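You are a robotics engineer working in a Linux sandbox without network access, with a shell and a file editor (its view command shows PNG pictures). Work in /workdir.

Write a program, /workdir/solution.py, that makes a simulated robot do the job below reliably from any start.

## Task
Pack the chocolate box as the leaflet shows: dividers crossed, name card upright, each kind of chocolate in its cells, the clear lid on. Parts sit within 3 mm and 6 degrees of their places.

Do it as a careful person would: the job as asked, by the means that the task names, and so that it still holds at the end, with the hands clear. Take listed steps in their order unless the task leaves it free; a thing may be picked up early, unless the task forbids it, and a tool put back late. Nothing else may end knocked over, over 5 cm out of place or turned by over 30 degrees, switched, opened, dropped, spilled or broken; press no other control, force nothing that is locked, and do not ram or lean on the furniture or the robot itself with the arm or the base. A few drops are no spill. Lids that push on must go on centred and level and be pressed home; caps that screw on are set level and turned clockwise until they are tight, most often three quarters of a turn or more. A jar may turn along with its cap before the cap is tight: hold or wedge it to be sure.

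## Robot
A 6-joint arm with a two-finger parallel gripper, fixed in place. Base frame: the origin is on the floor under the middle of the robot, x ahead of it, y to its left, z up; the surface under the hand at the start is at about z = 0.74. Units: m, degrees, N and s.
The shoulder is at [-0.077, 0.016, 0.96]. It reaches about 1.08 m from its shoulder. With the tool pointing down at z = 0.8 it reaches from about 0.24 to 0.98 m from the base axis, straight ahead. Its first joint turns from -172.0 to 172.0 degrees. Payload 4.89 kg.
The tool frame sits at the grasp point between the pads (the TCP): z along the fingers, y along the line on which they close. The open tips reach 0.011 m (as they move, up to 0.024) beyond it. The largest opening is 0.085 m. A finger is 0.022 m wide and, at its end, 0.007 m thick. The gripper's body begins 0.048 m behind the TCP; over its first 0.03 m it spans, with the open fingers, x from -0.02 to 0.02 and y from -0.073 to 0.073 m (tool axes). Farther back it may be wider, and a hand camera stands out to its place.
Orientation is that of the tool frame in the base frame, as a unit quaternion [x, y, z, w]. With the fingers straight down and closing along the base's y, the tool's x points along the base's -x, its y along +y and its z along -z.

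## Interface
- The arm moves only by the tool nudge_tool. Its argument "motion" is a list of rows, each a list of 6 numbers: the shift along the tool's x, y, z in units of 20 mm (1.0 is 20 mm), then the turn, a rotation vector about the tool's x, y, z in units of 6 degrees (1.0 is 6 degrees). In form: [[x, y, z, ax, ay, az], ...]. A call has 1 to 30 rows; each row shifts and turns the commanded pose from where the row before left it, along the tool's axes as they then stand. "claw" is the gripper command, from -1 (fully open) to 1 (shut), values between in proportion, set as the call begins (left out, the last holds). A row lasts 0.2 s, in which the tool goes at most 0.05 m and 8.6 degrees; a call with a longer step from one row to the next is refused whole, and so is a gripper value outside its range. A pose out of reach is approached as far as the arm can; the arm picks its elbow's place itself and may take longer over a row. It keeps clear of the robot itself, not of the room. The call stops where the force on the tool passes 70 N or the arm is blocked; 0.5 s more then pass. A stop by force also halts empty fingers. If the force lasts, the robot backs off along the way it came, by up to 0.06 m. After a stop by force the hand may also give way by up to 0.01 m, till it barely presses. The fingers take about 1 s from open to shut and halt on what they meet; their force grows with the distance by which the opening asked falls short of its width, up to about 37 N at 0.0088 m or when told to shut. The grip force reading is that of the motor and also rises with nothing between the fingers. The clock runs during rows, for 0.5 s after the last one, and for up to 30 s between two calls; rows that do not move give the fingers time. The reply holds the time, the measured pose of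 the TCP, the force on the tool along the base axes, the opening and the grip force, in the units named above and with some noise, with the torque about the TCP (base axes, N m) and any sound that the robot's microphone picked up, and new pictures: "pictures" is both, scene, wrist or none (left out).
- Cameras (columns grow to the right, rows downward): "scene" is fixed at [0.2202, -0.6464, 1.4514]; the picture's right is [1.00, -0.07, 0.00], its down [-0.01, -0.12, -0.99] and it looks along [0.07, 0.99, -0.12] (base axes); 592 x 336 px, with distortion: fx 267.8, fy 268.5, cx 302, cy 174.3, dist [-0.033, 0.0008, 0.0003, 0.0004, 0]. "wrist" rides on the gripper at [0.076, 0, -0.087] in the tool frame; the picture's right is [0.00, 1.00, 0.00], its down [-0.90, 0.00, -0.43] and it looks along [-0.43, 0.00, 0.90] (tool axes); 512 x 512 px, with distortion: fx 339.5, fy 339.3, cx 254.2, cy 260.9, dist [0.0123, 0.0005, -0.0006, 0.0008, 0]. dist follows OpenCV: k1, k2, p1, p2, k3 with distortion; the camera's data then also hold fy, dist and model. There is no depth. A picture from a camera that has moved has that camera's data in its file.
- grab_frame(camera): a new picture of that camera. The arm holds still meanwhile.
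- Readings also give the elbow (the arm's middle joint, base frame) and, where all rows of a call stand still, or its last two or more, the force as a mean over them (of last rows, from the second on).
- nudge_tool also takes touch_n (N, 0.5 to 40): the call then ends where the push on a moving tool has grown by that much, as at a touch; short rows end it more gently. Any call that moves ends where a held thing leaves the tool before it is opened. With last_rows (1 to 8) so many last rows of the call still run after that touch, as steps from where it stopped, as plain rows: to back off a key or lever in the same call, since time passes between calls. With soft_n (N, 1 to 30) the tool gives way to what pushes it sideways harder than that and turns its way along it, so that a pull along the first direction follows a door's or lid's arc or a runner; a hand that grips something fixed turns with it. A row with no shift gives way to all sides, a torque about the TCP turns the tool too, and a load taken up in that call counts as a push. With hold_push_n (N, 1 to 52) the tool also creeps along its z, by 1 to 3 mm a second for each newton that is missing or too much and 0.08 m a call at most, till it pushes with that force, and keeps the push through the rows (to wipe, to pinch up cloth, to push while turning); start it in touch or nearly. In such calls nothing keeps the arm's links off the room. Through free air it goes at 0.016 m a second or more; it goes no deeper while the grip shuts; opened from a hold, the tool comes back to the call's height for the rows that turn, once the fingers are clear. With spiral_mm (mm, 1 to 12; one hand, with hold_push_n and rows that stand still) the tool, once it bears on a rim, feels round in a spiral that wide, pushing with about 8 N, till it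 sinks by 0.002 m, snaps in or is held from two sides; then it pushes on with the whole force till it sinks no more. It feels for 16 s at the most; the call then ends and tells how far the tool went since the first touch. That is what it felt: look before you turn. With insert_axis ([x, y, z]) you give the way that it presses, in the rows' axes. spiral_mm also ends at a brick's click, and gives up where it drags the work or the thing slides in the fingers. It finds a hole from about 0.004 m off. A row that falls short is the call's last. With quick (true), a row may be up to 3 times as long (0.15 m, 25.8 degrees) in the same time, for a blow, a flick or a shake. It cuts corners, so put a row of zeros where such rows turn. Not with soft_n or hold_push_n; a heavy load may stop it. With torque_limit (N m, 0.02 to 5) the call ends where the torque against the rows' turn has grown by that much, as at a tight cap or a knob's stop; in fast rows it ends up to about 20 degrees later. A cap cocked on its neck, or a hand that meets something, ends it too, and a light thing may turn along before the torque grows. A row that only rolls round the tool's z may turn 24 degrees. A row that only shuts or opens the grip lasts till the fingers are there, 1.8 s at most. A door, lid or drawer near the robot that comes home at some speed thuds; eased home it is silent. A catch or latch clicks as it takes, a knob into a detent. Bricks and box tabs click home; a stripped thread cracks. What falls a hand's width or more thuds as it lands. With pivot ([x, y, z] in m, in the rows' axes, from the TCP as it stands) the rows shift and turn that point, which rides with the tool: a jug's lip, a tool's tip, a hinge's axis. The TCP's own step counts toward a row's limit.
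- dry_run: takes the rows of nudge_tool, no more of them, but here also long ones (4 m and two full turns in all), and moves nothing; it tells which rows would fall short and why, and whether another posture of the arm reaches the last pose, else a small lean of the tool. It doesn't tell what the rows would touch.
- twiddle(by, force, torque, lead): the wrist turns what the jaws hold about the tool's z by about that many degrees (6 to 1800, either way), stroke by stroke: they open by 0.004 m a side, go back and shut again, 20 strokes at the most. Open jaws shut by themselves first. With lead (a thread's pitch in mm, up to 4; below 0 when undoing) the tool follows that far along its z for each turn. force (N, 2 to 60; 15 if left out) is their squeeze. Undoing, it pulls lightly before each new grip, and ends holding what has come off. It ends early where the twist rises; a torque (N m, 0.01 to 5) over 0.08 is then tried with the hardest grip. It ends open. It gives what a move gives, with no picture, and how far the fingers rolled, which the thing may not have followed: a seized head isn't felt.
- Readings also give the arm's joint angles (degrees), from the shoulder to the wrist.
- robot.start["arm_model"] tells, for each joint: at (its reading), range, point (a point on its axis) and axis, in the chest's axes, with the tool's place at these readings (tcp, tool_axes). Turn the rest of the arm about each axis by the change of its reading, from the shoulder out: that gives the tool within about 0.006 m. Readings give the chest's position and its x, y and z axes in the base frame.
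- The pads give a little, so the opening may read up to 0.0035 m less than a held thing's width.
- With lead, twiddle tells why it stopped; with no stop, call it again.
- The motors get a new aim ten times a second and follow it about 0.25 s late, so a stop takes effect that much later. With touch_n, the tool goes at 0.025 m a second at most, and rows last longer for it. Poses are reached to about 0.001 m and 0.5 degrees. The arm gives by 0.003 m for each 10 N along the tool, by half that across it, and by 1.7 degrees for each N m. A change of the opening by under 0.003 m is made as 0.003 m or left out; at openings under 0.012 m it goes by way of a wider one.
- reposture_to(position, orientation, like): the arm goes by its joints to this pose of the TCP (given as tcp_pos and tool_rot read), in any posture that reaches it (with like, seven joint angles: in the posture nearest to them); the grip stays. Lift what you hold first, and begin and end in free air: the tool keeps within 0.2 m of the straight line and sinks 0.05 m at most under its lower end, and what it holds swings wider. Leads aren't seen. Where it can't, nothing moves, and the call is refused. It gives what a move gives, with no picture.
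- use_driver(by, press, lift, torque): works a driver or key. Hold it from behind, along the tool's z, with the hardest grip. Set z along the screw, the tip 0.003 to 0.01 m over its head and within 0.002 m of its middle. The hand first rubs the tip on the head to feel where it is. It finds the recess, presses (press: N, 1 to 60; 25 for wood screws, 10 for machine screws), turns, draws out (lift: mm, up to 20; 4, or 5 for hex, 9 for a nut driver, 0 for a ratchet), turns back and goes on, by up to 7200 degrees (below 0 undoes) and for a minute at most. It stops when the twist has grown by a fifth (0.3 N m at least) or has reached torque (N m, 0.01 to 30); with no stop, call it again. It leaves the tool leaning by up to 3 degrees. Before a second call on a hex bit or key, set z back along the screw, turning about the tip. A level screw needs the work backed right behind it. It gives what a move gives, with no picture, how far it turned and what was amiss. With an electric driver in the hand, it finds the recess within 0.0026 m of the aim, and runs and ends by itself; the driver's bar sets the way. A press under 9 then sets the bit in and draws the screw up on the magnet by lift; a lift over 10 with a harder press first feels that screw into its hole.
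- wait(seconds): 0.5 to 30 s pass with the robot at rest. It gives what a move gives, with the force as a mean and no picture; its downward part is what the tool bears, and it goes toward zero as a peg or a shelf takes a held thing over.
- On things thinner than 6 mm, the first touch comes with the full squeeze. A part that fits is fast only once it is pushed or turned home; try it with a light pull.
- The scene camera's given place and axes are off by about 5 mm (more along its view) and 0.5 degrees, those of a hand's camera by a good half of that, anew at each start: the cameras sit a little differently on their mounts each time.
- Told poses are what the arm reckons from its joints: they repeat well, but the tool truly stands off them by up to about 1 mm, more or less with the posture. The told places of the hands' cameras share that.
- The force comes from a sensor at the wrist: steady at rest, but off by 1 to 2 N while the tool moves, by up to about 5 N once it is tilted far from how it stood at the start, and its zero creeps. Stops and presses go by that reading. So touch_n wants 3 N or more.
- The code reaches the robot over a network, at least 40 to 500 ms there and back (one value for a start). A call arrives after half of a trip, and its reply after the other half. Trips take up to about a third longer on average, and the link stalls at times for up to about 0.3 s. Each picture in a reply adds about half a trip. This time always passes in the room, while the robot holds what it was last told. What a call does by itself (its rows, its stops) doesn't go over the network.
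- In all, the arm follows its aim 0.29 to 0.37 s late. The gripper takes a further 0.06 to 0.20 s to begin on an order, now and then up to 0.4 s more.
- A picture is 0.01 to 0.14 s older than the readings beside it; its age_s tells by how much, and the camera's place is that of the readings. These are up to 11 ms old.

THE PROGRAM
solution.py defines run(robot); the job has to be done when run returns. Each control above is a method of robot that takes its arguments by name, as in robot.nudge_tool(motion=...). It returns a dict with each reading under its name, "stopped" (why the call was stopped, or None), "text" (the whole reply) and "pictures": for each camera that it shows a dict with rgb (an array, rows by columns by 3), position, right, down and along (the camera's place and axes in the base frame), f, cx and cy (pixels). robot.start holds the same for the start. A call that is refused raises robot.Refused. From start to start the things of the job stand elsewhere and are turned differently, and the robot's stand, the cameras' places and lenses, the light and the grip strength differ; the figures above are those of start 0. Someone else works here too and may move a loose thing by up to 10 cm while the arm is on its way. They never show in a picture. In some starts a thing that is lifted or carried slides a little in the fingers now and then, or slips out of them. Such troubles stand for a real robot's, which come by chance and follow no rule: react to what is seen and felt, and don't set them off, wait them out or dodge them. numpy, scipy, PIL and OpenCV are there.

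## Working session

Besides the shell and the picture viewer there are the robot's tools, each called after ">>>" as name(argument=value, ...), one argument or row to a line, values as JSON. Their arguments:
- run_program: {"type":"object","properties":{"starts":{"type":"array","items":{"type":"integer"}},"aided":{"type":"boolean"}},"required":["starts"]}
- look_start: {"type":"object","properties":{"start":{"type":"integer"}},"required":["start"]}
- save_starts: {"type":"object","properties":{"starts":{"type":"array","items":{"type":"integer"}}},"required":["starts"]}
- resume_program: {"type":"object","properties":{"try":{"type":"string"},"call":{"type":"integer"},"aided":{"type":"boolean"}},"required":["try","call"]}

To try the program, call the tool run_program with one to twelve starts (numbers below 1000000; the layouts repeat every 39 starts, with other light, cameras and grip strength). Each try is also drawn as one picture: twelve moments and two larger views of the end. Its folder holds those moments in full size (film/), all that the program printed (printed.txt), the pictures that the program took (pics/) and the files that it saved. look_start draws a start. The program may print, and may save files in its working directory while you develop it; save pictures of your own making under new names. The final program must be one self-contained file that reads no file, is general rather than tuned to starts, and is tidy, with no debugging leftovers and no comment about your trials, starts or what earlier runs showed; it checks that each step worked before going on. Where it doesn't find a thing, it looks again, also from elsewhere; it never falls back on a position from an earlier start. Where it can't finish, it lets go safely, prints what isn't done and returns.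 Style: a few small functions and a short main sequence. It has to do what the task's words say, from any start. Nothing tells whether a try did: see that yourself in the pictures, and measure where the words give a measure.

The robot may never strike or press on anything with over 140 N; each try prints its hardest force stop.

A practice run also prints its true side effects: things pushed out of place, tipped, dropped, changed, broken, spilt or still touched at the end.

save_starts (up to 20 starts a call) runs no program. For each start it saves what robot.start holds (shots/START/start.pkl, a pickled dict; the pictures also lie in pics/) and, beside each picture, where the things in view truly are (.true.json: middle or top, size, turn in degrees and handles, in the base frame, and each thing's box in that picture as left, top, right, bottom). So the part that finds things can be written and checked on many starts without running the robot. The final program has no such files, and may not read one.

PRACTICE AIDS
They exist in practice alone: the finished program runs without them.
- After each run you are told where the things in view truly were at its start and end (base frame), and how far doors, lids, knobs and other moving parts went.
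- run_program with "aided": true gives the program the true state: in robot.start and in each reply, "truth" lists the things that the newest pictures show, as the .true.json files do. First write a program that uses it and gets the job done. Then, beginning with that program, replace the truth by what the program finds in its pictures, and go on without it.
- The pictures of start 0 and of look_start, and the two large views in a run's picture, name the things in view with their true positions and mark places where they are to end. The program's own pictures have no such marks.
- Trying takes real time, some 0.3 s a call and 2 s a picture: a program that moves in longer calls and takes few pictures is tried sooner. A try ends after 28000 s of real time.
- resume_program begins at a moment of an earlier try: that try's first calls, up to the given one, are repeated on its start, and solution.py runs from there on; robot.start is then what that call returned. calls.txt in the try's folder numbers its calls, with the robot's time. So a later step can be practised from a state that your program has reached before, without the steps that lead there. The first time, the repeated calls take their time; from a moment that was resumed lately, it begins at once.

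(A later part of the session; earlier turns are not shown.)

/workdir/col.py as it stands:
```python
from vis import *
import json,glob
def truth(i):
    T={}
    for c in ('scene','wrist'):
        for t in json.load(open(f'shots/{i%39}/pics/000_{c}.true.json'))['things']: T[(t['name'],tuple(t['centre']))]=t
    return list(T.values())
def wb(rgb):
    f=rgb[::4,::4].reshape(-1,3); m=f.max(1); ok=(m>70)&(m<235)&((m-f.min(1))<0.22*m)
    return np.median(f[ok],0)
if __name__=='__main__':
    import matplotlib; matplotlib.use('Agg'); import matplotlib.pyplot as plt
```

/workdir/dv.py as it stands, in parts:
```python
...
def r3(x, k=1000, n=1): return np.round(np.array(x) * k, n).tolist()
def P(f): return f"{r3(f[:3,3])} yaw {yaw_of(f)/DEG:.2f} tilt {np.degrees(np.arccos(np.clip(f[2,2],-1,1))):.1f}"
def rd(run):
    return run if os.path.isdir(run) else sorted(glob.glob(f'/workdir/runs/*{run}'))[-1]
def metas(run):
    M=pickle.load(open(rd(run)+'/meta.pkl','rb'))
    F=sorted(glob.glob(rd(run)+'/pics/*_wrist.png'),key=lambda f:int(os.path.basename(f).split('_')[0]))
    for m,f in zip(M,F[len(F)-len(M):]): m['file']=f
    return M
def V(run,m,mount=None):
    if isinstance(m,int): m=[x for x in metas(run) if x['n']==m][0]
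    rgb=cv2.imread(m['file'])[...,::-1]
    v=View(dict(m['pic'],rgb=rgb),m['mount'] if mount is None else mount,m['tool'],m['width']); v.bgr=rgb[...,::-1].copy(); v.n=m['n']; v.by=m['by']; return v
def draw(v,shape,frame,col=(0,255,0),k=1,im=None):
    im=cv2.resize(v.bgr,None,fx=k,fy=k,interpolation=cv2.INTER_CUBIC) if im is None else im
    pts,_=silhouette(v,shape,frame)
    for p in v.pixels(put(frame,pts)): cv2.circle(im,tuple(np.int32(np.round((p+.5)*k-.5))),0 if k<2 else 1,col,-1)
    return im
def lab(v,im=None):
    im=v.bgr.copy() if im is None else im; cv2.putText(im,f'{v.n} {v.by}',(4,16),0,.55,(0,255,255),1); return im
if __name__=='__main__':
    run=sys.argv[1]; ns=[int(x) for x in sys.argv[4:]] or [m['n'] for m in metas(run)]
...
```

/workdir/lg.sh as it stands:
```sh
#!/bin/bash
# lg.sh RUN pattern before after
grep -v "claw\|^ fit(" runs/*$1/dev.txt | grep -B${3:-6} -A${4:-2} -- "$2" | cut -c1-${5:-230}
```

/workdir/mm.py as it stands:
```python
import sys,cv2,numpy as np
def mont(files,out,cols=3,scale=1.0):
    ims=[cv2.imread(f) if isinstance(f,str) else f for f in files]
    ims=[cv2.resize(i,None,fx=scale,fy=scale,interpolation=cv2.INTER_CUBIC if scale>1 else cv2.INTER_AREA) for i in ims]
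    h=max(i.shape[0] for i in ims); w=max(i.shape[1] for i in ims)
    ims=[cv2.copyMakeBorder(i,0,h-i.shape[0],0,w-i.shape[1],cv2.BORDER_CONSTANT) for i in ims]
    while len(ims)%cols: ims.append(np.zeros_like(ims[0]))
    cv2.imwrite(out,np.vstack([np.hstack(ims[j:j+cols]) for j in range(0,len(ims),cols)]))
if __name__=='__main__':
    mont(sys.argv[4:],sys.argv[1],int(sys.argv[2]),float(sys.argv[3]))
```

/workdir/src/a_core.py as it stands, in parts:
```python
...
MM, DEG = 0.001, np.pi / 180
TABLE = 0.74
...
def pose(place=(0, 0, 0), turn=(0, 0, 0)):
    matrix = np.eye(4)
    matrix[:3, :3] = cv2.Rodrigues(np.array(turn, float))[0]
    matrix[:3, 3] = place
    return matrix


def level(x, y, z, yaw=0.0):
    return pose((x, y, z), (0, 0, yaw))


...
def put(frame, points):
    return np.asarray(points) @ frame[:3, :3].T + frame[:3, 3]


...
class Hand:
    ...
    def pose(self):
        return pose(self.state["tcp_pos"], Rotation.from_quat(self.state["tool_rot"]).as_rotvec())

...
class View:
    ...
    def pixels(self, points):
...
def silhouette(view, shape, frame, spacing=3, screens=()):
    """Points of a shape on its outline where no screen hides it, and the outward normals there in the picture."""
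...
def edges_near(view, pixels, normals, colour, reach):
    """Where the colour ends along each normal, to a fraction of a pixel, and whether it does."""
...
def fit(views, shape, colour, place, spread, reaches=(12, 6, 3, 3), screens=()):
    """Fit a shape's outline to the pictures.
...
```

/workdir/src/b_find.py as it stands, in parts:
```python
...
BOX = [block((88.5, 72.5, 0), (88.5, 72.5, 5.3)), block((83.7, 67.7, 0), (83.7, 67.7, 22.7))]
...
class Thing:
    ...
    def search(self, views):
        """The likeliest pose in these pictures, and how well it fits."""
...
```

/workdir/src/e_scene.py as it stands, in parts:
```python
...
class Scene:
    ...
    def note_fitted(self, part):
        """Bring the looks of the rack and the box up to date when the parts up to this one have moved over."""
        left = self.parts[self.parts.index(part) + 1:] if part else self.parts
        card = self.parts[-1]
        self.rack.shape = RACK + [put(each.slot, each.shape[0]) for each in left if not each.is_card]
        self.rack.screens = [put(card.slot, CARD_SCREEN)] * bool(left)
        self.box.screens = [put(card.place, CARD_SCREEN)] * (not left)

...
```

View /workdir/tmp/m.png

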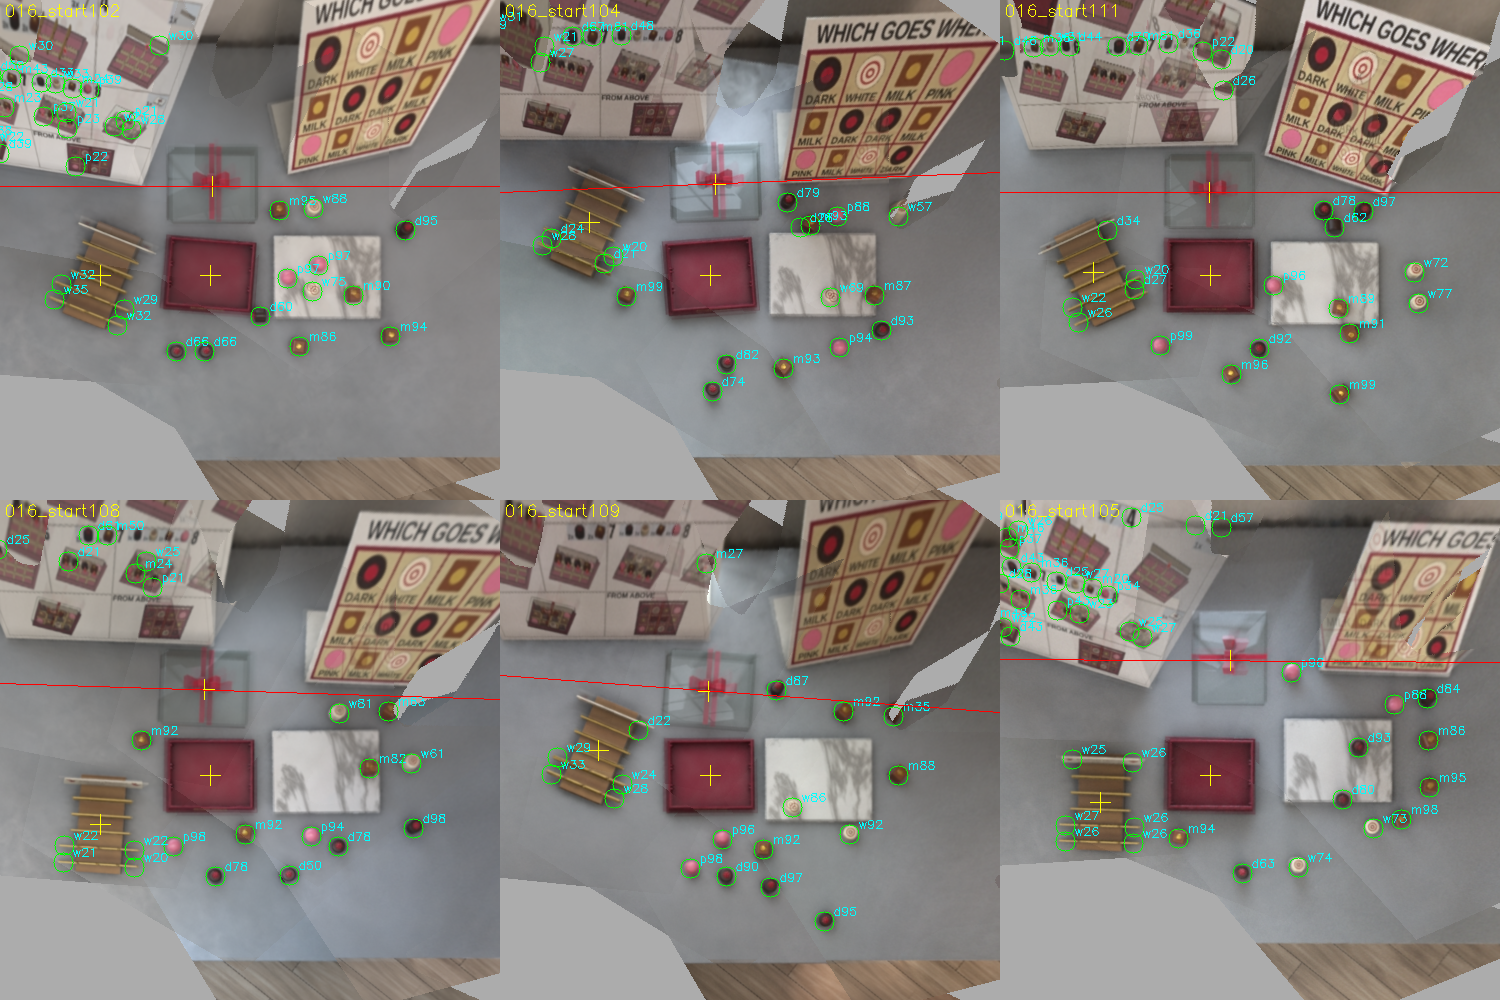

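```bash
cd /workdir && ./lg.sh 016_start108 "no milk" 7 0 200 | head -40; echo; ./lg.sh 016_start102 "inspect TROUBLE no dark" 4 0 200 | head -12;  echo; ./lg.sh 016_start100 "insert TROUBLE" 40 0 200 | grep -v "look\|nudge" | head -40
```

```text
 set_in_cell(., ., pink chocolate, [60.0, 36.0, 5.0] yaw 0.00 tilt 0.0, [0.1, 0.0, 32.3] yaw 180.00 tilt 180.0) -> None [0.2s]
  look #282 by look_at t=560.4
 seek(., box [420.6, 604.0, 740.0] yaw 0.02 tilt 0.0) -> . [0.1s]
CELL pink chocolate [0.4, 0.5] 0.8787878787878788
 pack_chocolate(., ., pink chocolate, [60.0, 36.0, 5.0] yaw 0.00 tilt 0.0) -> None [1.0s]
  look #284 by look_at t=564.2
  look #286 by look_at t=568.6
 inspect TROUBLE no milk chocolate is where one seemed to be
 pack_chocolate TROUBLE no milk chocolate is where one seemed to be
--
 lower(., [772.6, 722.0, 770.6] yaw -122.14 tilt 144.0) -> 0.0002 [0.0s]
 pick_chocolate(., ., milk chocolate, [780.6, 734.5, 741.1] yaw -32.14 tilt 0.0, [772.9, 722.4, 770.6] yaw -122.14 tilt 144.0, [5.7, 0.0, 32.3] yaw 180.00 tilt 144.0) -> [5.7, 0.0, 32.4] yaw 180.00 ti
   #422 nudge_tool {'touch_n': 4} tcp [0.5712, 0.1245, 0.7675] F [0.5, -1.3, -1.9] w 0.025 g 21.7 STOP None []
 lower(., [571.1, 124.6, 767.6] yaw 180.00 tilt 144.0) -> -0.0001 [0.0s]
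 move_aside(., ., milk chocolate, [780.6, 734.5, 741.1] yaw -32.14 tilt 0.0) -> . [0.4s]
  look #429 by look_at t=844.7
  look #431 by look_at t=849.1
 inspect TROUBLE no milk chocolate is where one seemed to be
 pack_chocolate TROUBLE no milk chocolate is where one seemed to be
 free_hand(.) -> None [0.0s]
  look #434 by look_at t=858.6
  look #436 by look_at t=862.8
 inspect TROUBLE no milk chocolate is where one seemed to be
 pack_chocolate TROUBLE no milk chocolate is where one seemed to be
 free_hand(.) -> None [0.0s]
  look #439 by look_at t=868.3
  look #441 by look_at t=872.4
 inspect TROUBLE no milk chocolate is where one seemed to be
 pack_chocolate TROUBLE no milk chocolate is where one seemed to be
 free_hand(.) -> None [0.0s]
  look #444 by look_at t=880.5
  look #446 by look_at t=884.7
 inspect TROUBLE no milk chocolate is where one seemed to be
 pack_chocolate TROUBLE no milk chocolate is where one seemed to be
 free_hand(.) -> None [0.0s]
  look #449 by look_at t=891.5
  look #451 by look_at t=895.6
 inspect TROUBLE no milk chocolate is where one seemed to be
 pack_chocolate TROUBLE no milk chocolate is where one seemed to be
 free_hand(.) -> None [0.0s]

CELL white chocolate [-0.4, 0.3] 0.9629629629629629
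 pack_chocolate(., ., white chocolate, [20.0, -44.0, 5.0] yaw 0.00 tilt 0.0) -> None [1.1s]
  look #470 by look_at t=862.7
  look #472 by look_at t=866.9
 inspect TROUBLE no dark chocolate is where one seemed to be
--
 pack_chocolate TROUBLE stopped in row 15: the force on the tool passed its limit at 70 N (the readings are from after the stop); the commanded pose is now the measured one
 free_hand(.) -> None [0.0s]
  look #481 by look_at t=890.1
  look #483 by look_at t=894.0
 inspect TROUBLE no dark chocolate is where one seemed to be
 pack_chocolate TROUBLE no dark chocolate is where one seemed to be

 track(box [224.7, 538.7, 740.0] yaw -8.77 tilt 0.0, .) -> True [0.0s]
 fit_hold(., long divider, [-0.1, -0.0, 32.3] yaw -0.00 tilt 180.0) -> ([-0.2, 0.6, 32.3] yaw 0.07 tilt 180.0, 0.9524) [0.0s]
 lower(., [226.8, 553.9, 774.3] yaw 171.30 tilt 180.0, 6, 0.0015) -> 0.0132 [0.0s]
 track(box [225.9, 538.6, 740.0] yaw -8.88 tilt 0.0, .) -> True [0.0s]
 fit_hold(., long divider, [-0.2, 0.6, 32.3] yaw 0.07 tilt 180.0) -> ([-0.6, 0.7, 32.3] yaw -0.01 tilt 180.0, 0.9839) [0.0s]
 lower(., [227.7, 553.8, 774.3] yaw 171.11 tilt 180.0, 6, 0.0015) -> 0.0138 [0.0s]
 track(box [226.2, 538.4, 740.0] yaw -8.80 tilt 0.0, .) -> True [0.0s]
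 fit_hold(., long divider, [-0.6, 0.7, 32.3] yaw -0.01 tilt 180.0) -> ([-0.9, 0.6, 32.3] yaw 0.02 tilt 180.0, 0.9837) [0.0s]
 lower(., [227.8, 554.5, 774.3] yaw 171.22 tilt 180.0, 6, 0.0015) -> 0.0136 [0.0s]
 track(box [226.5, 538.8, 740.0] yaw -9.01 tilt 0.0, .) -> True [0.0s]
 fit_hold(., long divider, [-0.9, 0.6, 32.3] yaw 0.02 tilt 180.0) -> ([-0.9, 0.8, 32.3] yaw 0.03 tilt 180.0, 0.9837) [0.0s]
 lower(., [227.9, 553.2, 774.3] yaw 171.01 tilt 180.0, 6, 0.0015) -> 0.0138 [0.0s]
 track(box [226.4, 538.3, 740.0] yaw -8.86 tilt 0.0, .) -> True [0.0s]
 fit_hold(., long divider, [-0.9, 0.8, 32.3] yaw 0.03 tilt 180.0) -> ([-0.7, 0.7, 32.3] yaw 0.10 tilt 180.0, 0.9836) [0.0s]
 lower(., [229.1, 553.3, 774.3] yaw 171.24 tilt 180.0, 6, 0.0015) -> 0.0140 [0.0s]
 track(box [226.7, 538.2, 740.0] yaw -8.76 tilt 0.0, .) -> True [0.0s]
 fit_hold(., long divider, [-0.7, 0.7, 32.3] yaw 0.10 tilt 180.0) -> ([-0.9, 0.8, 32.3] yaw -0.02 tilt 180.0, 0.9837) [0.0s]
 lower(., [227.1, 553.6, 774.3] yaw 171.21 tilt 180.0, 6, 0.0015) -> 0.0050 [0.0s]
 track(box [225.8, 538.5, 740.0] yaw -8.74 tilt 0.0, .) -> True [0.0s]
 fit_hold(., long divider, [-0.9, 0.8, 32.3] yaw -0.02 tilt 180.0) -> ([-0.1, 0.8, 32.3] yaw 0.09 tilt 180.0, 0.9756) [0.0s]
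 lower(., [228.3, 555.1, 774.3] yaw 171.35 tilt 180.0, 6, 0.0015) -> 0.0203 [0.0s]
 track(box [226.3, 539.1, 740.0] yaw -8.75 tilt 0.0, .) -> True [0.0s]
 fit_hold(., long divider, [-0.1, 0.8, 32.3] yaw 0.09 tilt 180.0) -> ([-0.7, 0.6, 32.3] yaw 0.08 tilt 180.0, 0.9680) [0.0s]
 lower(., [227.7, 552.8, 774.3] yaw 171.34 tilt 180.0, 6, 0.0015) -> 0.0208 [0.0s]
 insert TROUBLE the long divider does not go into its slots
--
 track(box [226.0, 538.9, 740.0] yaw -8.76 tilt 0.0, .) -> True [0.0s]
 fit_hold(., long divider, [0.6, -0.0, 31.8] yaw -0.00 tilt 180.0) -> ([0.7, 0.6, 31.8] yaw 0.00 tilt 180.0, 0.9524) [0.0s]
 lower(., [223.0, 514.5, 773.8] yaw 171.24 tilt 180.0, 6, 0.0015) -> 0.0217 [0.0s]
 track(box [226.7, 539.0, 740.0] yaw -8.68 tilt 0.0, .) -> True [0.0s]
 fit_hold(., long divider, [0.7, 0.6, 31.8] yaw 0.00 tilt 180.0) -> ([0.5, 0.5, 31.8] yaw 0.09 tilt 180.0, 0.9520) [0.0s]
 lower(., [223.5, 514.8, 773.8] yaw 171.40 tilt 180.0, 6, 0.0015) -> 0.0055 [0.0s]
 track(box [226.8, 539.3, 740.0] yaw -8.70 tilt 0.0, .) -> True [0.0s]
 fit_hold(., long divider, [0.5, 0.5, 31.8] yaw 0.09 tilt 180.0) -> ([0.6, 0.8, 31.8] yaw 0.06 tilt 180.0, 0.9520) [0.0s]
 lower(., [223.8, 515.5, 773.8] yaw 171.36 tilt 180.0, 6, 0.0015) -> 0.0052 [0.0s]
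 track(box [227.1, 539.8, 740.0] yaw -8.64 tilt 0.0, .) -> True [0.0s]
 fit_hold(., long divider, [0.6, 0.8, 31.8] yaw 0.06 tilt 180.0) -> ([0.4, 0.7, 31.8] yaw 0.07 tilt 180.0, 0.9520) [0.0s]
 lower(., [223.6, 514.5, 773.8] yaw 171.43 tilt 180.0, 6, 0.0015) -> 0.0053 [0.0s]
 track(box [226.8, 539.1, 740.0] yaw -8.70 tilt 0.0, .) -> True [0.0s]
 fit_hold(., long divider, [0.4, 0.7, 31.8] yaw 0.07 tilt 180.0) -> ([0.9, 0.6, 31.8] yaw 0.08 tilt 180.0, 0.9520) [0.0s]
```

```bash
cd /workdir && python - <<'E'
from dv import *
import re
# last close picture pair before each failed inspection
ims=[]
for s in (101,102,104,105,107,108,109):
    run=f'016_start{s}'; last=None; seen=[]
    for l in open(rd(run)+'/dev.txt'):
        if 'look #' in l: last=int(re.search(r'#(\d+)',l).group(1))
        if l.startswith(' inspect TROUBLE no') or 'has moved' in l and l.startswith(' pick'):
            v=V(run,last); p=v.tool[:3,3]
            if all(norm(p-q)>.03 for q in seen) and len(seen)<3:
                seen.append(p); v.by=f'{s} '+l.split('TROUBLE')[1][:22]; ims.append(lab(v))
mont(ims,'tmp/m.png',5,.6)
E
```

```text
(no output)
```

View /workdir/tmp/m.png

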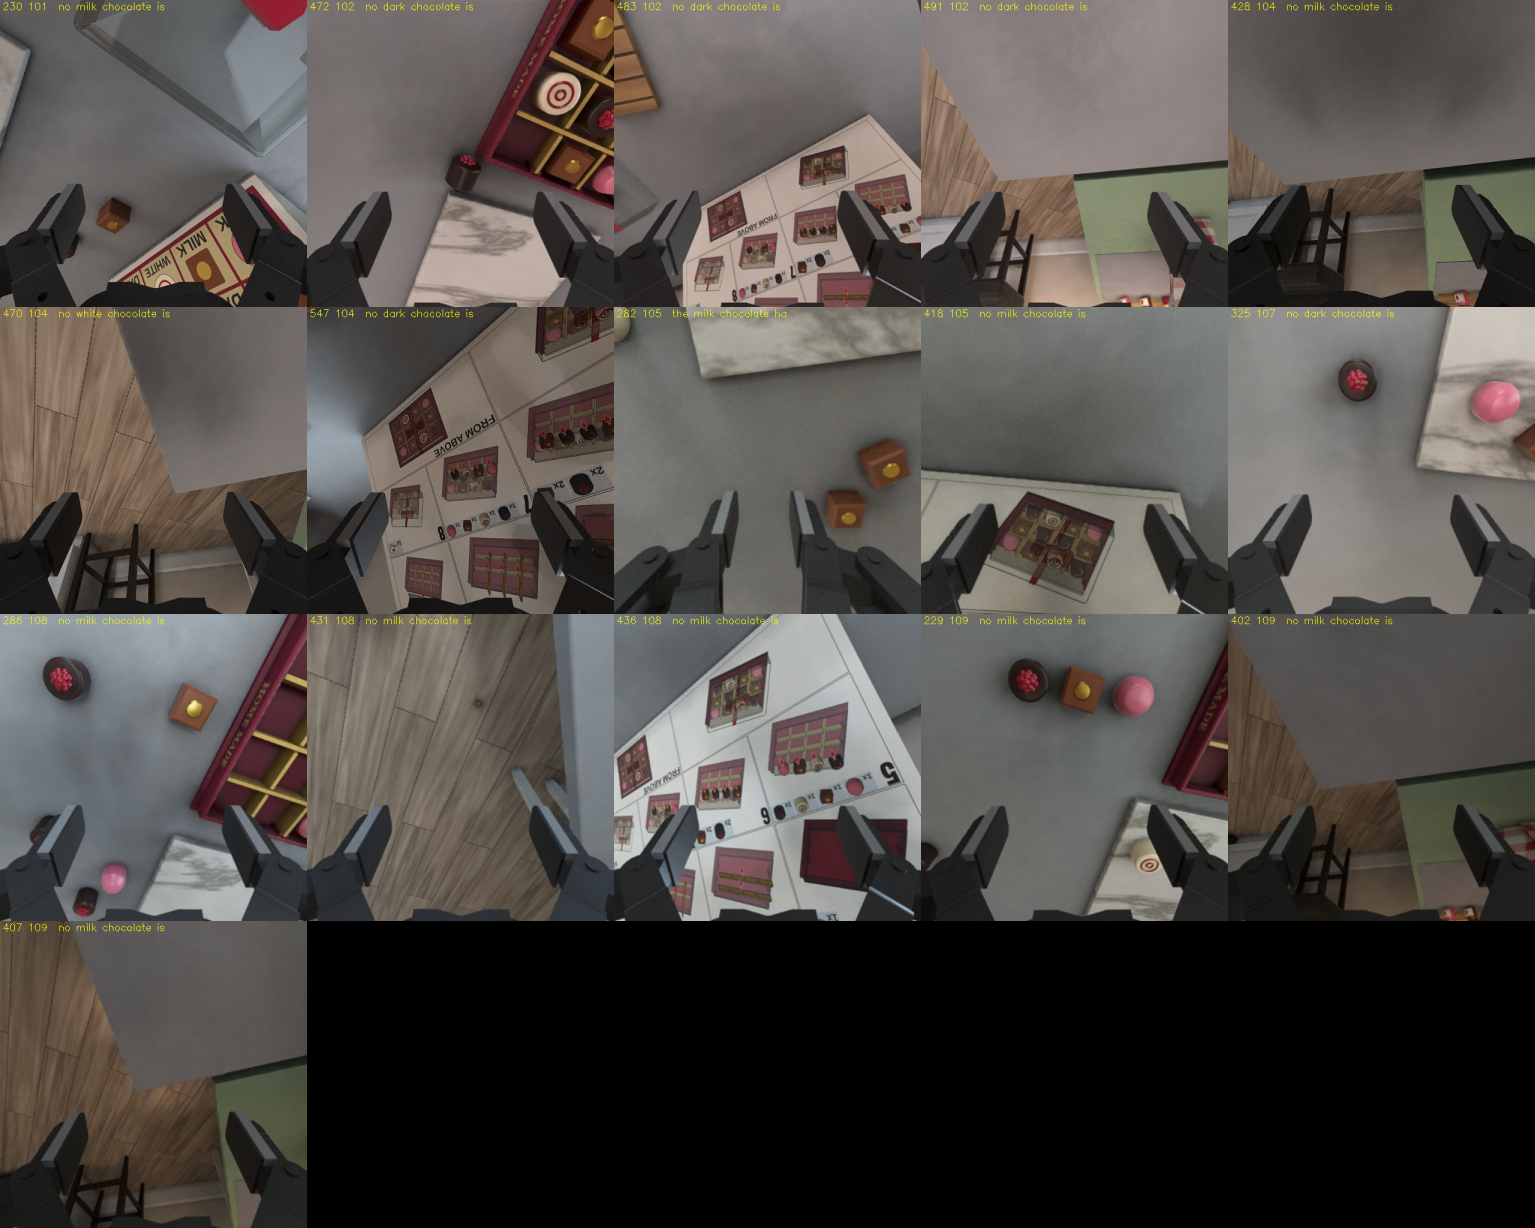

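```bash
cd /workdir
grep -v claw runs/016_start100/dev.txt | sed -n 1,62p | cut -c1-170 | grep -v "look #\|^ fit(" ; python - <<'E'
from dv import *
import re
ims=[]
run='016_start100'; M=metas(run); print(P(M[-1]['mount']), r3(Rotation.from_matrix(M[-1]['mount'][:3,:3]).as_rotvec(),1/DEG,2))
ns=[m['n'] for m in M if m['by']=='hover']
ims+= [lab(V(run,n)) for n in ns[1:3]]
run='016_start103'; M=metas(run); ns=[m['n'] for m in M if m['by']=='hover']
for n in ns[-4:-3]+ns[13:14]:
    v=V(run,n); ims.append(lab(v,draw(v,BOX,level(.539,.504,TABLE,-36.3*DEG))))
mont(ims,'tmp/m.png',4,.78)
E
grep -A1 "by hover" runs/016_start103/dev.txt | grep fit | tail -22 | awk '{print $NF, $(NF-1)}' | tr '\n' ' '
```

```text
 seek(., box [227.2, 540.1, 740.0] yaw 171.07 tilt 0.0) -> . [2.2s]
 front_score((., ., ., .), [225.5, 537.5, 740.0] yaw 171.22 tilt 0.0) -> -1.0861 [0.0s]
 calibrate(., box [225.5, 537.5, 740.0] yaw -8.78 tilt 0.0) -> None [2.9s]
 seek(., rack [12.4, 617.8, 740.0] yaw -8.80 tilt 0.0) -> . [0.1s]
 fit_slot(., long divider, [0.1, 538.7, 748.0] yaw -8.80 tilt 0.0) -> ([0.9, 538.1, 748.0] yaw -8.81 tilt 0.0, 0.9606) [0.2s]
 fit_slot(., long divider, [0.9, 538.1, 748.0] yaw -8.81 tilt 0.0) -> ([1.0, 538.1, 748.0] yaw -8.86 tilt 0.0, 0.9364) [0.1s]
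   #36 nudge_tool {'touch_n': 6} tcp [0.0011, 0.5384, 0.7803] F [0.3, 0.0, 0.3] w 0.0184 g 0.0 STOP None []
 lower(., [1.0, 538.1, 780.4] yaw -8.86 tilt 180.0, 6, 0.0040) -> -0.0001 [0.0s]
 take_part(., long divider, .) -> [-0.1, -0.0, 32.3] yaw -0.00 tilt 180.0 [0.6s]
 track(box [224.8, 538.2, 740.0] yaw -8.80 tilt 0.0, .) -> True [0.1s]
 track(box [224.7, 538.7, 740.0] yaw -8.77 tilt 0.0, .) -> True [0.0s]
 fit_hold(., long divider, [-0.1, -0.0, 32.3] yaw -0.00 tilt 180.0) -> ([-0.2, 0.6, 32.3] yaw 0.07 tilt 180.0, 0.9524) [0.0s]
   #45 nudge_tool {'touch_n': 6} tcp [0.2271, 0.5539, 0.7875] F [0.4, -0.1, 0.4] w 0.0027 g 33.2 STOP stopped in row 10: the force on the tool changed by as much as was a
 lower(., [226.8, 553.9, 774.3] yaw 171.30 tilt 180.0, 6, 0.0015) -> 0.0132 [0.0s]
 track(box [225.9, 538.6, 740.0] yaw -8.88 tilt 0.0, .) -> True [0.0s]
 fit_hold(., long divider, [-0.2, 0.6, 32.3] yaw 0.07 tilt 180.0) -> ([-0.6, 0.7, 32.3] yaw -0.01 tilt 180.0, 0.9839) [0.0s]
   #50 nudge_tool {'touch_n': 6} tcp [0.228, 0.5535, 0.7881] F [-0.2, -0.1, 0.3] w 0.0027 g 32.8 STOP stopped in row 10: the force on the tool changed by as much as was a
 lower(., [227.7, 553.8, 774.3] yaw 171.11 tilt 180.0, 6, 0.0015) -> 0.0138 [0.0s]
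 track(box [226.2, 538.4, 740.0] yaw -8.80 tilt 0.0, .) -> True [0.0s]
 fit_hold(., long divider, [-0.6, 0.7, 32.3] yaw -0.01 tilt 180.0) -> ([-0.9, 0.6, 32.3] yaw 0.02 tilt 180.0, 0.9837) [0.0s]
   #55 nudge_tool {'touch_n': 6} tcp [0.2278, 0.5549, 0.7879] F [-0.3, -0.1, 1.2] w 0.0027 g 33.5 STOP stopped in row 10: the force on the tool changed by as much as was 
 lower(., [227.8, 554.5, 774.3] yaw 171.22 tilt 180.0, 6, 0.0015) -> 0.0136 [0.0s]
 track(box [226.5, 538.8, 740.0] yaw -9.01 tilt 0.0, .) -> True [0.0s]
 fit_hold(., long divider, [-0.9, 0.6, 32.3] yaw 0.02 tilt 180.0) -> ([-0.9, 0.8, 32.3] yaw 0.03 tilt 180.0, 0.9837) [0.0s]
   #60 nudge_tool {'touch_n': 6} tcp [0.2281, 0.5534, 0.7881] F [0.2, -0.2, 1.1] w 0.0027 g 33.4 STOP stopped in row 10: the force on the tool changed by as much as was a
 lower(., [227.9, 553.2, 774.3] yaw 171.01 tilt 180.0, 6, 0.0015) -> 0.0138 [0.0s]
[-0.5, -4.6, -3.2] yaw -0.09 tilt 0.5 [-0.52, -0.06, -0.09]
[0.0s] 1.0000) [0.0s] 1.0000) [0.0s] 1.0000) [0.0s] 1.0000) [0.1s] 0.4197) [0.0s] 0.3817) [0.1s] 0.3506) [0.1s] 0.3347) [0.0s] 0.3583) [0.0s] 0.3333) [0.0s] 0.3413) [0.0s] 0.1595) [0.0s] 0.3122) [0.0s] 0.3587) [0.0s] 0.2661) [0.1s] 0.2500) [0.1s] 0.4873) [0.0s] 0.5728) [0.1s] 0.2621) [0.1s] 0.3278) [0.0s] 0.3053) [0.1s] 0.2021) 
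```

View /workdir/tmp/m.png

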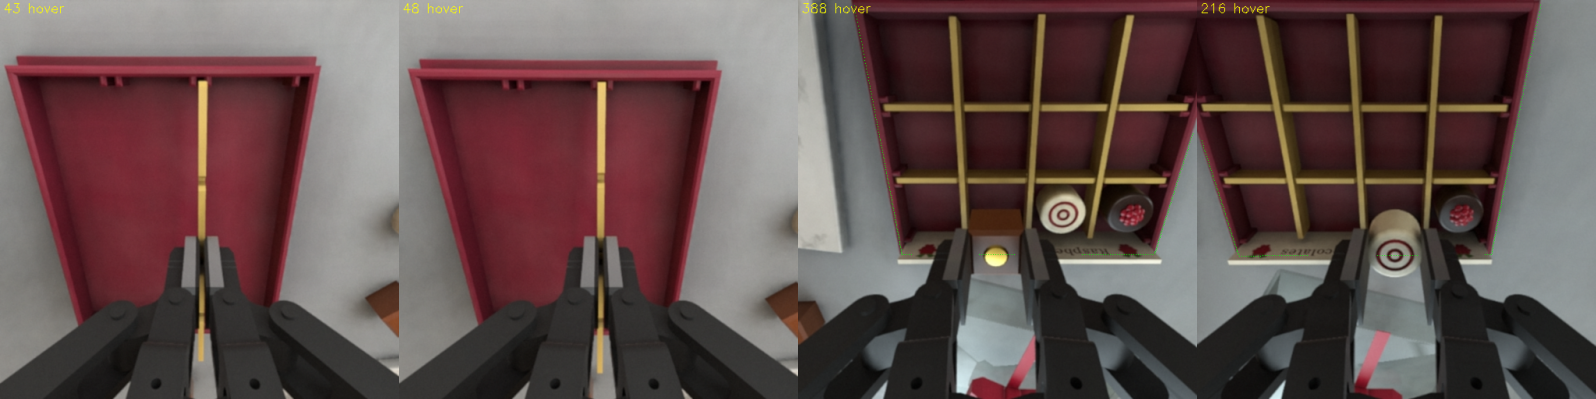

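```bash
cd /workdir && cat > cb.py <<'E'
from dv import *
import re
from multiprocessing import Pool
def log_boxes(run):
    """box pose fitted at each look"""
    out={}; last=None
    for l in open(rd(run)+'/dev.txt'):
        if 'look #' in l: last=int(re.search(r'#(\d+)',l).group(1))
        g=re.match(r' (track|seek|calibrate)\((?:\., )?box \[([-\d.]+), ([-\d.]+), [-\d.]+\] yaw ([-\d.]+)',l)
        if g: out[last]=(g.group(1),level(float(g.group(2))*MM,float(g.group(3))*MM,TABLE,float(g.group(4))*DEG))
    return out
def mv(m): return r3(m[:3,3]),r3(Rotation.from_matrix(m[:3,:3]).as_rotvec(),1/DEG,2)
def bundle(views,box,extra=False):
    def place(n,view):
        view.mount=base@pose(n[3:6],n[6:9]); return box@level(n[0],n[1],n[9] if extra else 0,n[2])
    base=views[0].mount
    n,m=fit(views,BOX,crimson,place,[.01,.01,.1]+[.01]*3+[1*DEG]*3+[.003]*extra,(8,5,3,3))
    f=[place(n,v) for v in views][0]; return views[0].mount,f,m
def one(s):
    run=f'016_start{s}'; M=metas(run); B=log_boxes(run); nc=[n for n in B if B[n][0]=='calibrate'][-1]
    i=[m['n'] for m in M].index(nc); mount=M[-1]['mount']
    cal=[V(run,m,mount) for m in M[i-3:i+1]]
    hov=[V(run,m) for m in M if m['by']=='hover'][:(2 if s==100 else 10)]
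    t=f'{s} cal {mv(mount)} '
    m,f,q=bundle(cal+hov,B[nc][1]); t+=f' all {mv(m)} {q:.2f} d {mv(inv(B[nc][1])@f)[0]}'
    m,f,q=bundle(cal+hov,B[nc][1],True); t+=f'\n      +z {mv(m)} {q:.2f} d {mv(inv(B[nc][1])@f)[0]}'
    return t
if __name__=='__main__':
    for t in Pool(4).map(one,range(100,112)): print(t)
E
nproc; python cb.py
```

```text
2
100 cal ([-0.5, -4.6, -3.2], [-0.52, -0.06, -0.09])  all ([-2.2, -3.2, -2.7], [-0.18, 0.27, 0.03]) 0.95 d [-0.3, 0.4, 0.0]
      +z ([-2.2, -3.1, -2.9], [-0.18, 0.27, 0.03]) 0.95 d [-0.3, 0.4, 0.2]
101 cal ([0.4, 2.5, -3.3], [-0.25, -0.1, 0.01])  all ([-1.2, 2.9, -2.9], [-0.17, 0.19, -0.12]) 0.95 d [0.4, -0.5, 0.0]
      +z ([-1.1, 12.6, -23.5], [-0.17, 0.16, -0.17]) 0.95 d [0.4, -0.6, 22.8]
102 cal ([-2.2, -1.3, 0.6], [-0.05, 0.26, -0.08])  all ([-1.5, -1.4, 0.8], [-0.05, 0.08, -0.06]) 0.98 d [-0.1, 0.1, 0.0]
      +z ([-1.5, -3.5, 5.2], [-0.05, 0.08, -0.06]) 0.98 d [-0.1, 0.1, -4.9]
103 cal ([-0.5, 0.3, 3.6], [-0.29, 0.29, -0.02])  all ([0.0, 1.0, 4.1], [-0.14, 0.16, 0.01]) 0.99 d [-0.3, 0.1, 0.0]
      +z ([-0.0, -2.2, 10.7], [-0.13, 0.17, -0.0]) 0.99 d [-0.3, 0.1, -7.4]
104 cal ([1.2, 3.1, 0.7], [-0.08, -0.06, -0.02])  all ([2.1, 1.9, 0.8], [-0.51, -0.53, 1.1]) 0.82 d [-0.1, -0.7, 0.0]
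      +z ([1.7, -48.6, 106.4], [-0.47, -0.31, 0.66]) 0.85 d [-0.4, -0.8, -116.9]
105 cal ([2.3, -4.3, 4.5], [-0.26, -0.05, -0.29])  all ([1.0, -2.6, 4.9], [0.08, 0.15, 0.02]) 0.86 d [-0.4, 0.8, 0.0]
      +z ([1.1, -24.2, 49.8], [0.05, 0.12, 0.08]) 0.86 d [-0.4, 0.7, -49.8]
106 cal ([-1.8, -1.2, 2.0], [0.09, -0.09, 0.02])  all ([-1.9, -0.7, 2.3], [0.2, -0.07, -0.03]) 0.97 d [0.2, -0.0, 0.0]
      +z ([-1.8, 7.2, -14.0], [0.22, -0.1, -0.05]) 0.97 d [0.2, -0.0, 18.1]
107 cal ([-0.1, -0.0, -2.3], [-0.23, 0.05, -0.21])  all ([-0.2, 0.5, -2.0], [-0.13, 0.01, -0.02]) 0.96 d [0.1, 0.0, 0.0]
      +z ([-0.3, 20.1, -43.3], [-0.13, 0.03, -0.05]) 0.96 d [0.0, 0.1, 45.7]
108 cal ([0.8, -1.9, -3.3], [-0.21, -0.24, -0.18])  all ([-0.3, -1.5, -3.1], [-0.13, -0.09, -0.0]) 0.98 d [0.3, -0.3, 0.0]
      +z ([-0.3, 34.2, -77.9], [-0.1, -0.06, -0.11]) 0.99 d [0.2, -0.6, 82.8]
109 cal ([-2.1, -1.4, -2.5], [0.09, 0.04, 0.34])  all ([-1.9, -1.1, -2.1], [0.14, -0.04, 0.69]) 0.94 d [0.2, -0.0, 0.0]
      +z ([-1.9, 0.3, -5.0], [0.15, -0.04, 0.69]) 0.94 d [0.2, -0.0, 3.1]
110 cal ([0.6, -2.5, 0.4], [-0.34, 0.17, -0.15])  all ([1.5, -2.4, 0.8], [-0.31, 0.0, -0.09]) 0.98 d [-0.1, 0.1, 0.0]
      +z ([1.5, -5.8, 8.0], [-0.31, 0.01, -0.09]) 0.98 d [-0.1, 0.1, -8.0]
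111 cal ([0.9, 0.8, -1.0], [0.04, -0.34, 0.04])  all ([1.3, 0.9, -0.8], [0.08, -0.44, 0.06]) 0.99 d [0.2, 0.3, 0.0]
      +z ([1.3, -6.5, 14.8], [0.08, -0.45, 0.05]) 0.99 d [0.1, 0.4, -17.3]
```

```bash
cd /workdir && cat > t13.py <<'E'
from cb import *
run='016_start103'; B=log_boxes(run); M=metas(run); sc=Scene(); sc.note_fitted(sc.parts[-1]); ims=[]
ns=[m['n'] for m in M if m['by']=='hover']
for n in ns[14:15]+ns[-4:-3]:
    v=V(run,n); f=B[n][1]; sc.box.pose=f
    print(sc.box.fit([v],f,.0007,(6,3,3))[1])
    pts,nor=silhouette(v,BOX,f,screens=sc.box.screens); px=v.pixels(put(f,pts)); found,good=edges_near(v,px,nor,crimson,6)
    print(np.round(((found-px)*nor).sum(1),1)[::4],good[::4].astype(int))
    im=cv2.resize(v.bgr,None,fx=1.5,fy=1.5)
    for p,g in zip(found,good): cv2.circle(im,tuple(np.int32(p*1.5)),1,(0,255,0) if g else (255,0,0),-1)
    ims.append(im)
mont(ims,'tmp/m.png',2,1)
E
python t13.py
```

```text
0.5329153605015674
[-0.5 -0.5 -0.6 -0.5 -0.4 -0.4 -0.5 -0.4 -0.3 -0.4 -0.4 -0.4 -0.2 -0.4
 -0.3 -0.3 -0.6  2.   1.8  2.1  2.   2.2  2.2  2.   2.1  2.   2.   2.2
  2.   2.1  1.8  2.1  1.7  2.   1.9  2.1  1.8  1.9  1.8  2.   1.7  1.9
  1.8] [1 1 1 1 1 1 1 1 1 1 1 1 1 1 1 1 1 1 1 1 1 1 1 1 1 1 1 1 1 1 1 1 1 1 1 1 1
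 1 1 1 1 1 1]
0.2376237623762376
[-0.5 -0.3 -0.5 -0.1 -0.2 -0.4 -0.2 -0.1 -0.2 -0.  -0.3 -0.2 -0.1 -0.1
 -0.1 -0.3  1.7  1.8  1.5  1.8  1.8  1.7  2.   1.7  1.6  1.8  1.6  1.9
  1.6  1.8  1.5  1.7  1.4  1.5  1.5  1.6  1.5  1.3  1.3  1.4  1.4  1.4] [1 1 1 1 1 1 1 1 1 1 1 1 1 1 1 1 1 1 1 1 1 1 1 1 1 1 1 1 1 1 1 1 1 1 1 1 1
 1 1 1 1 1]
```

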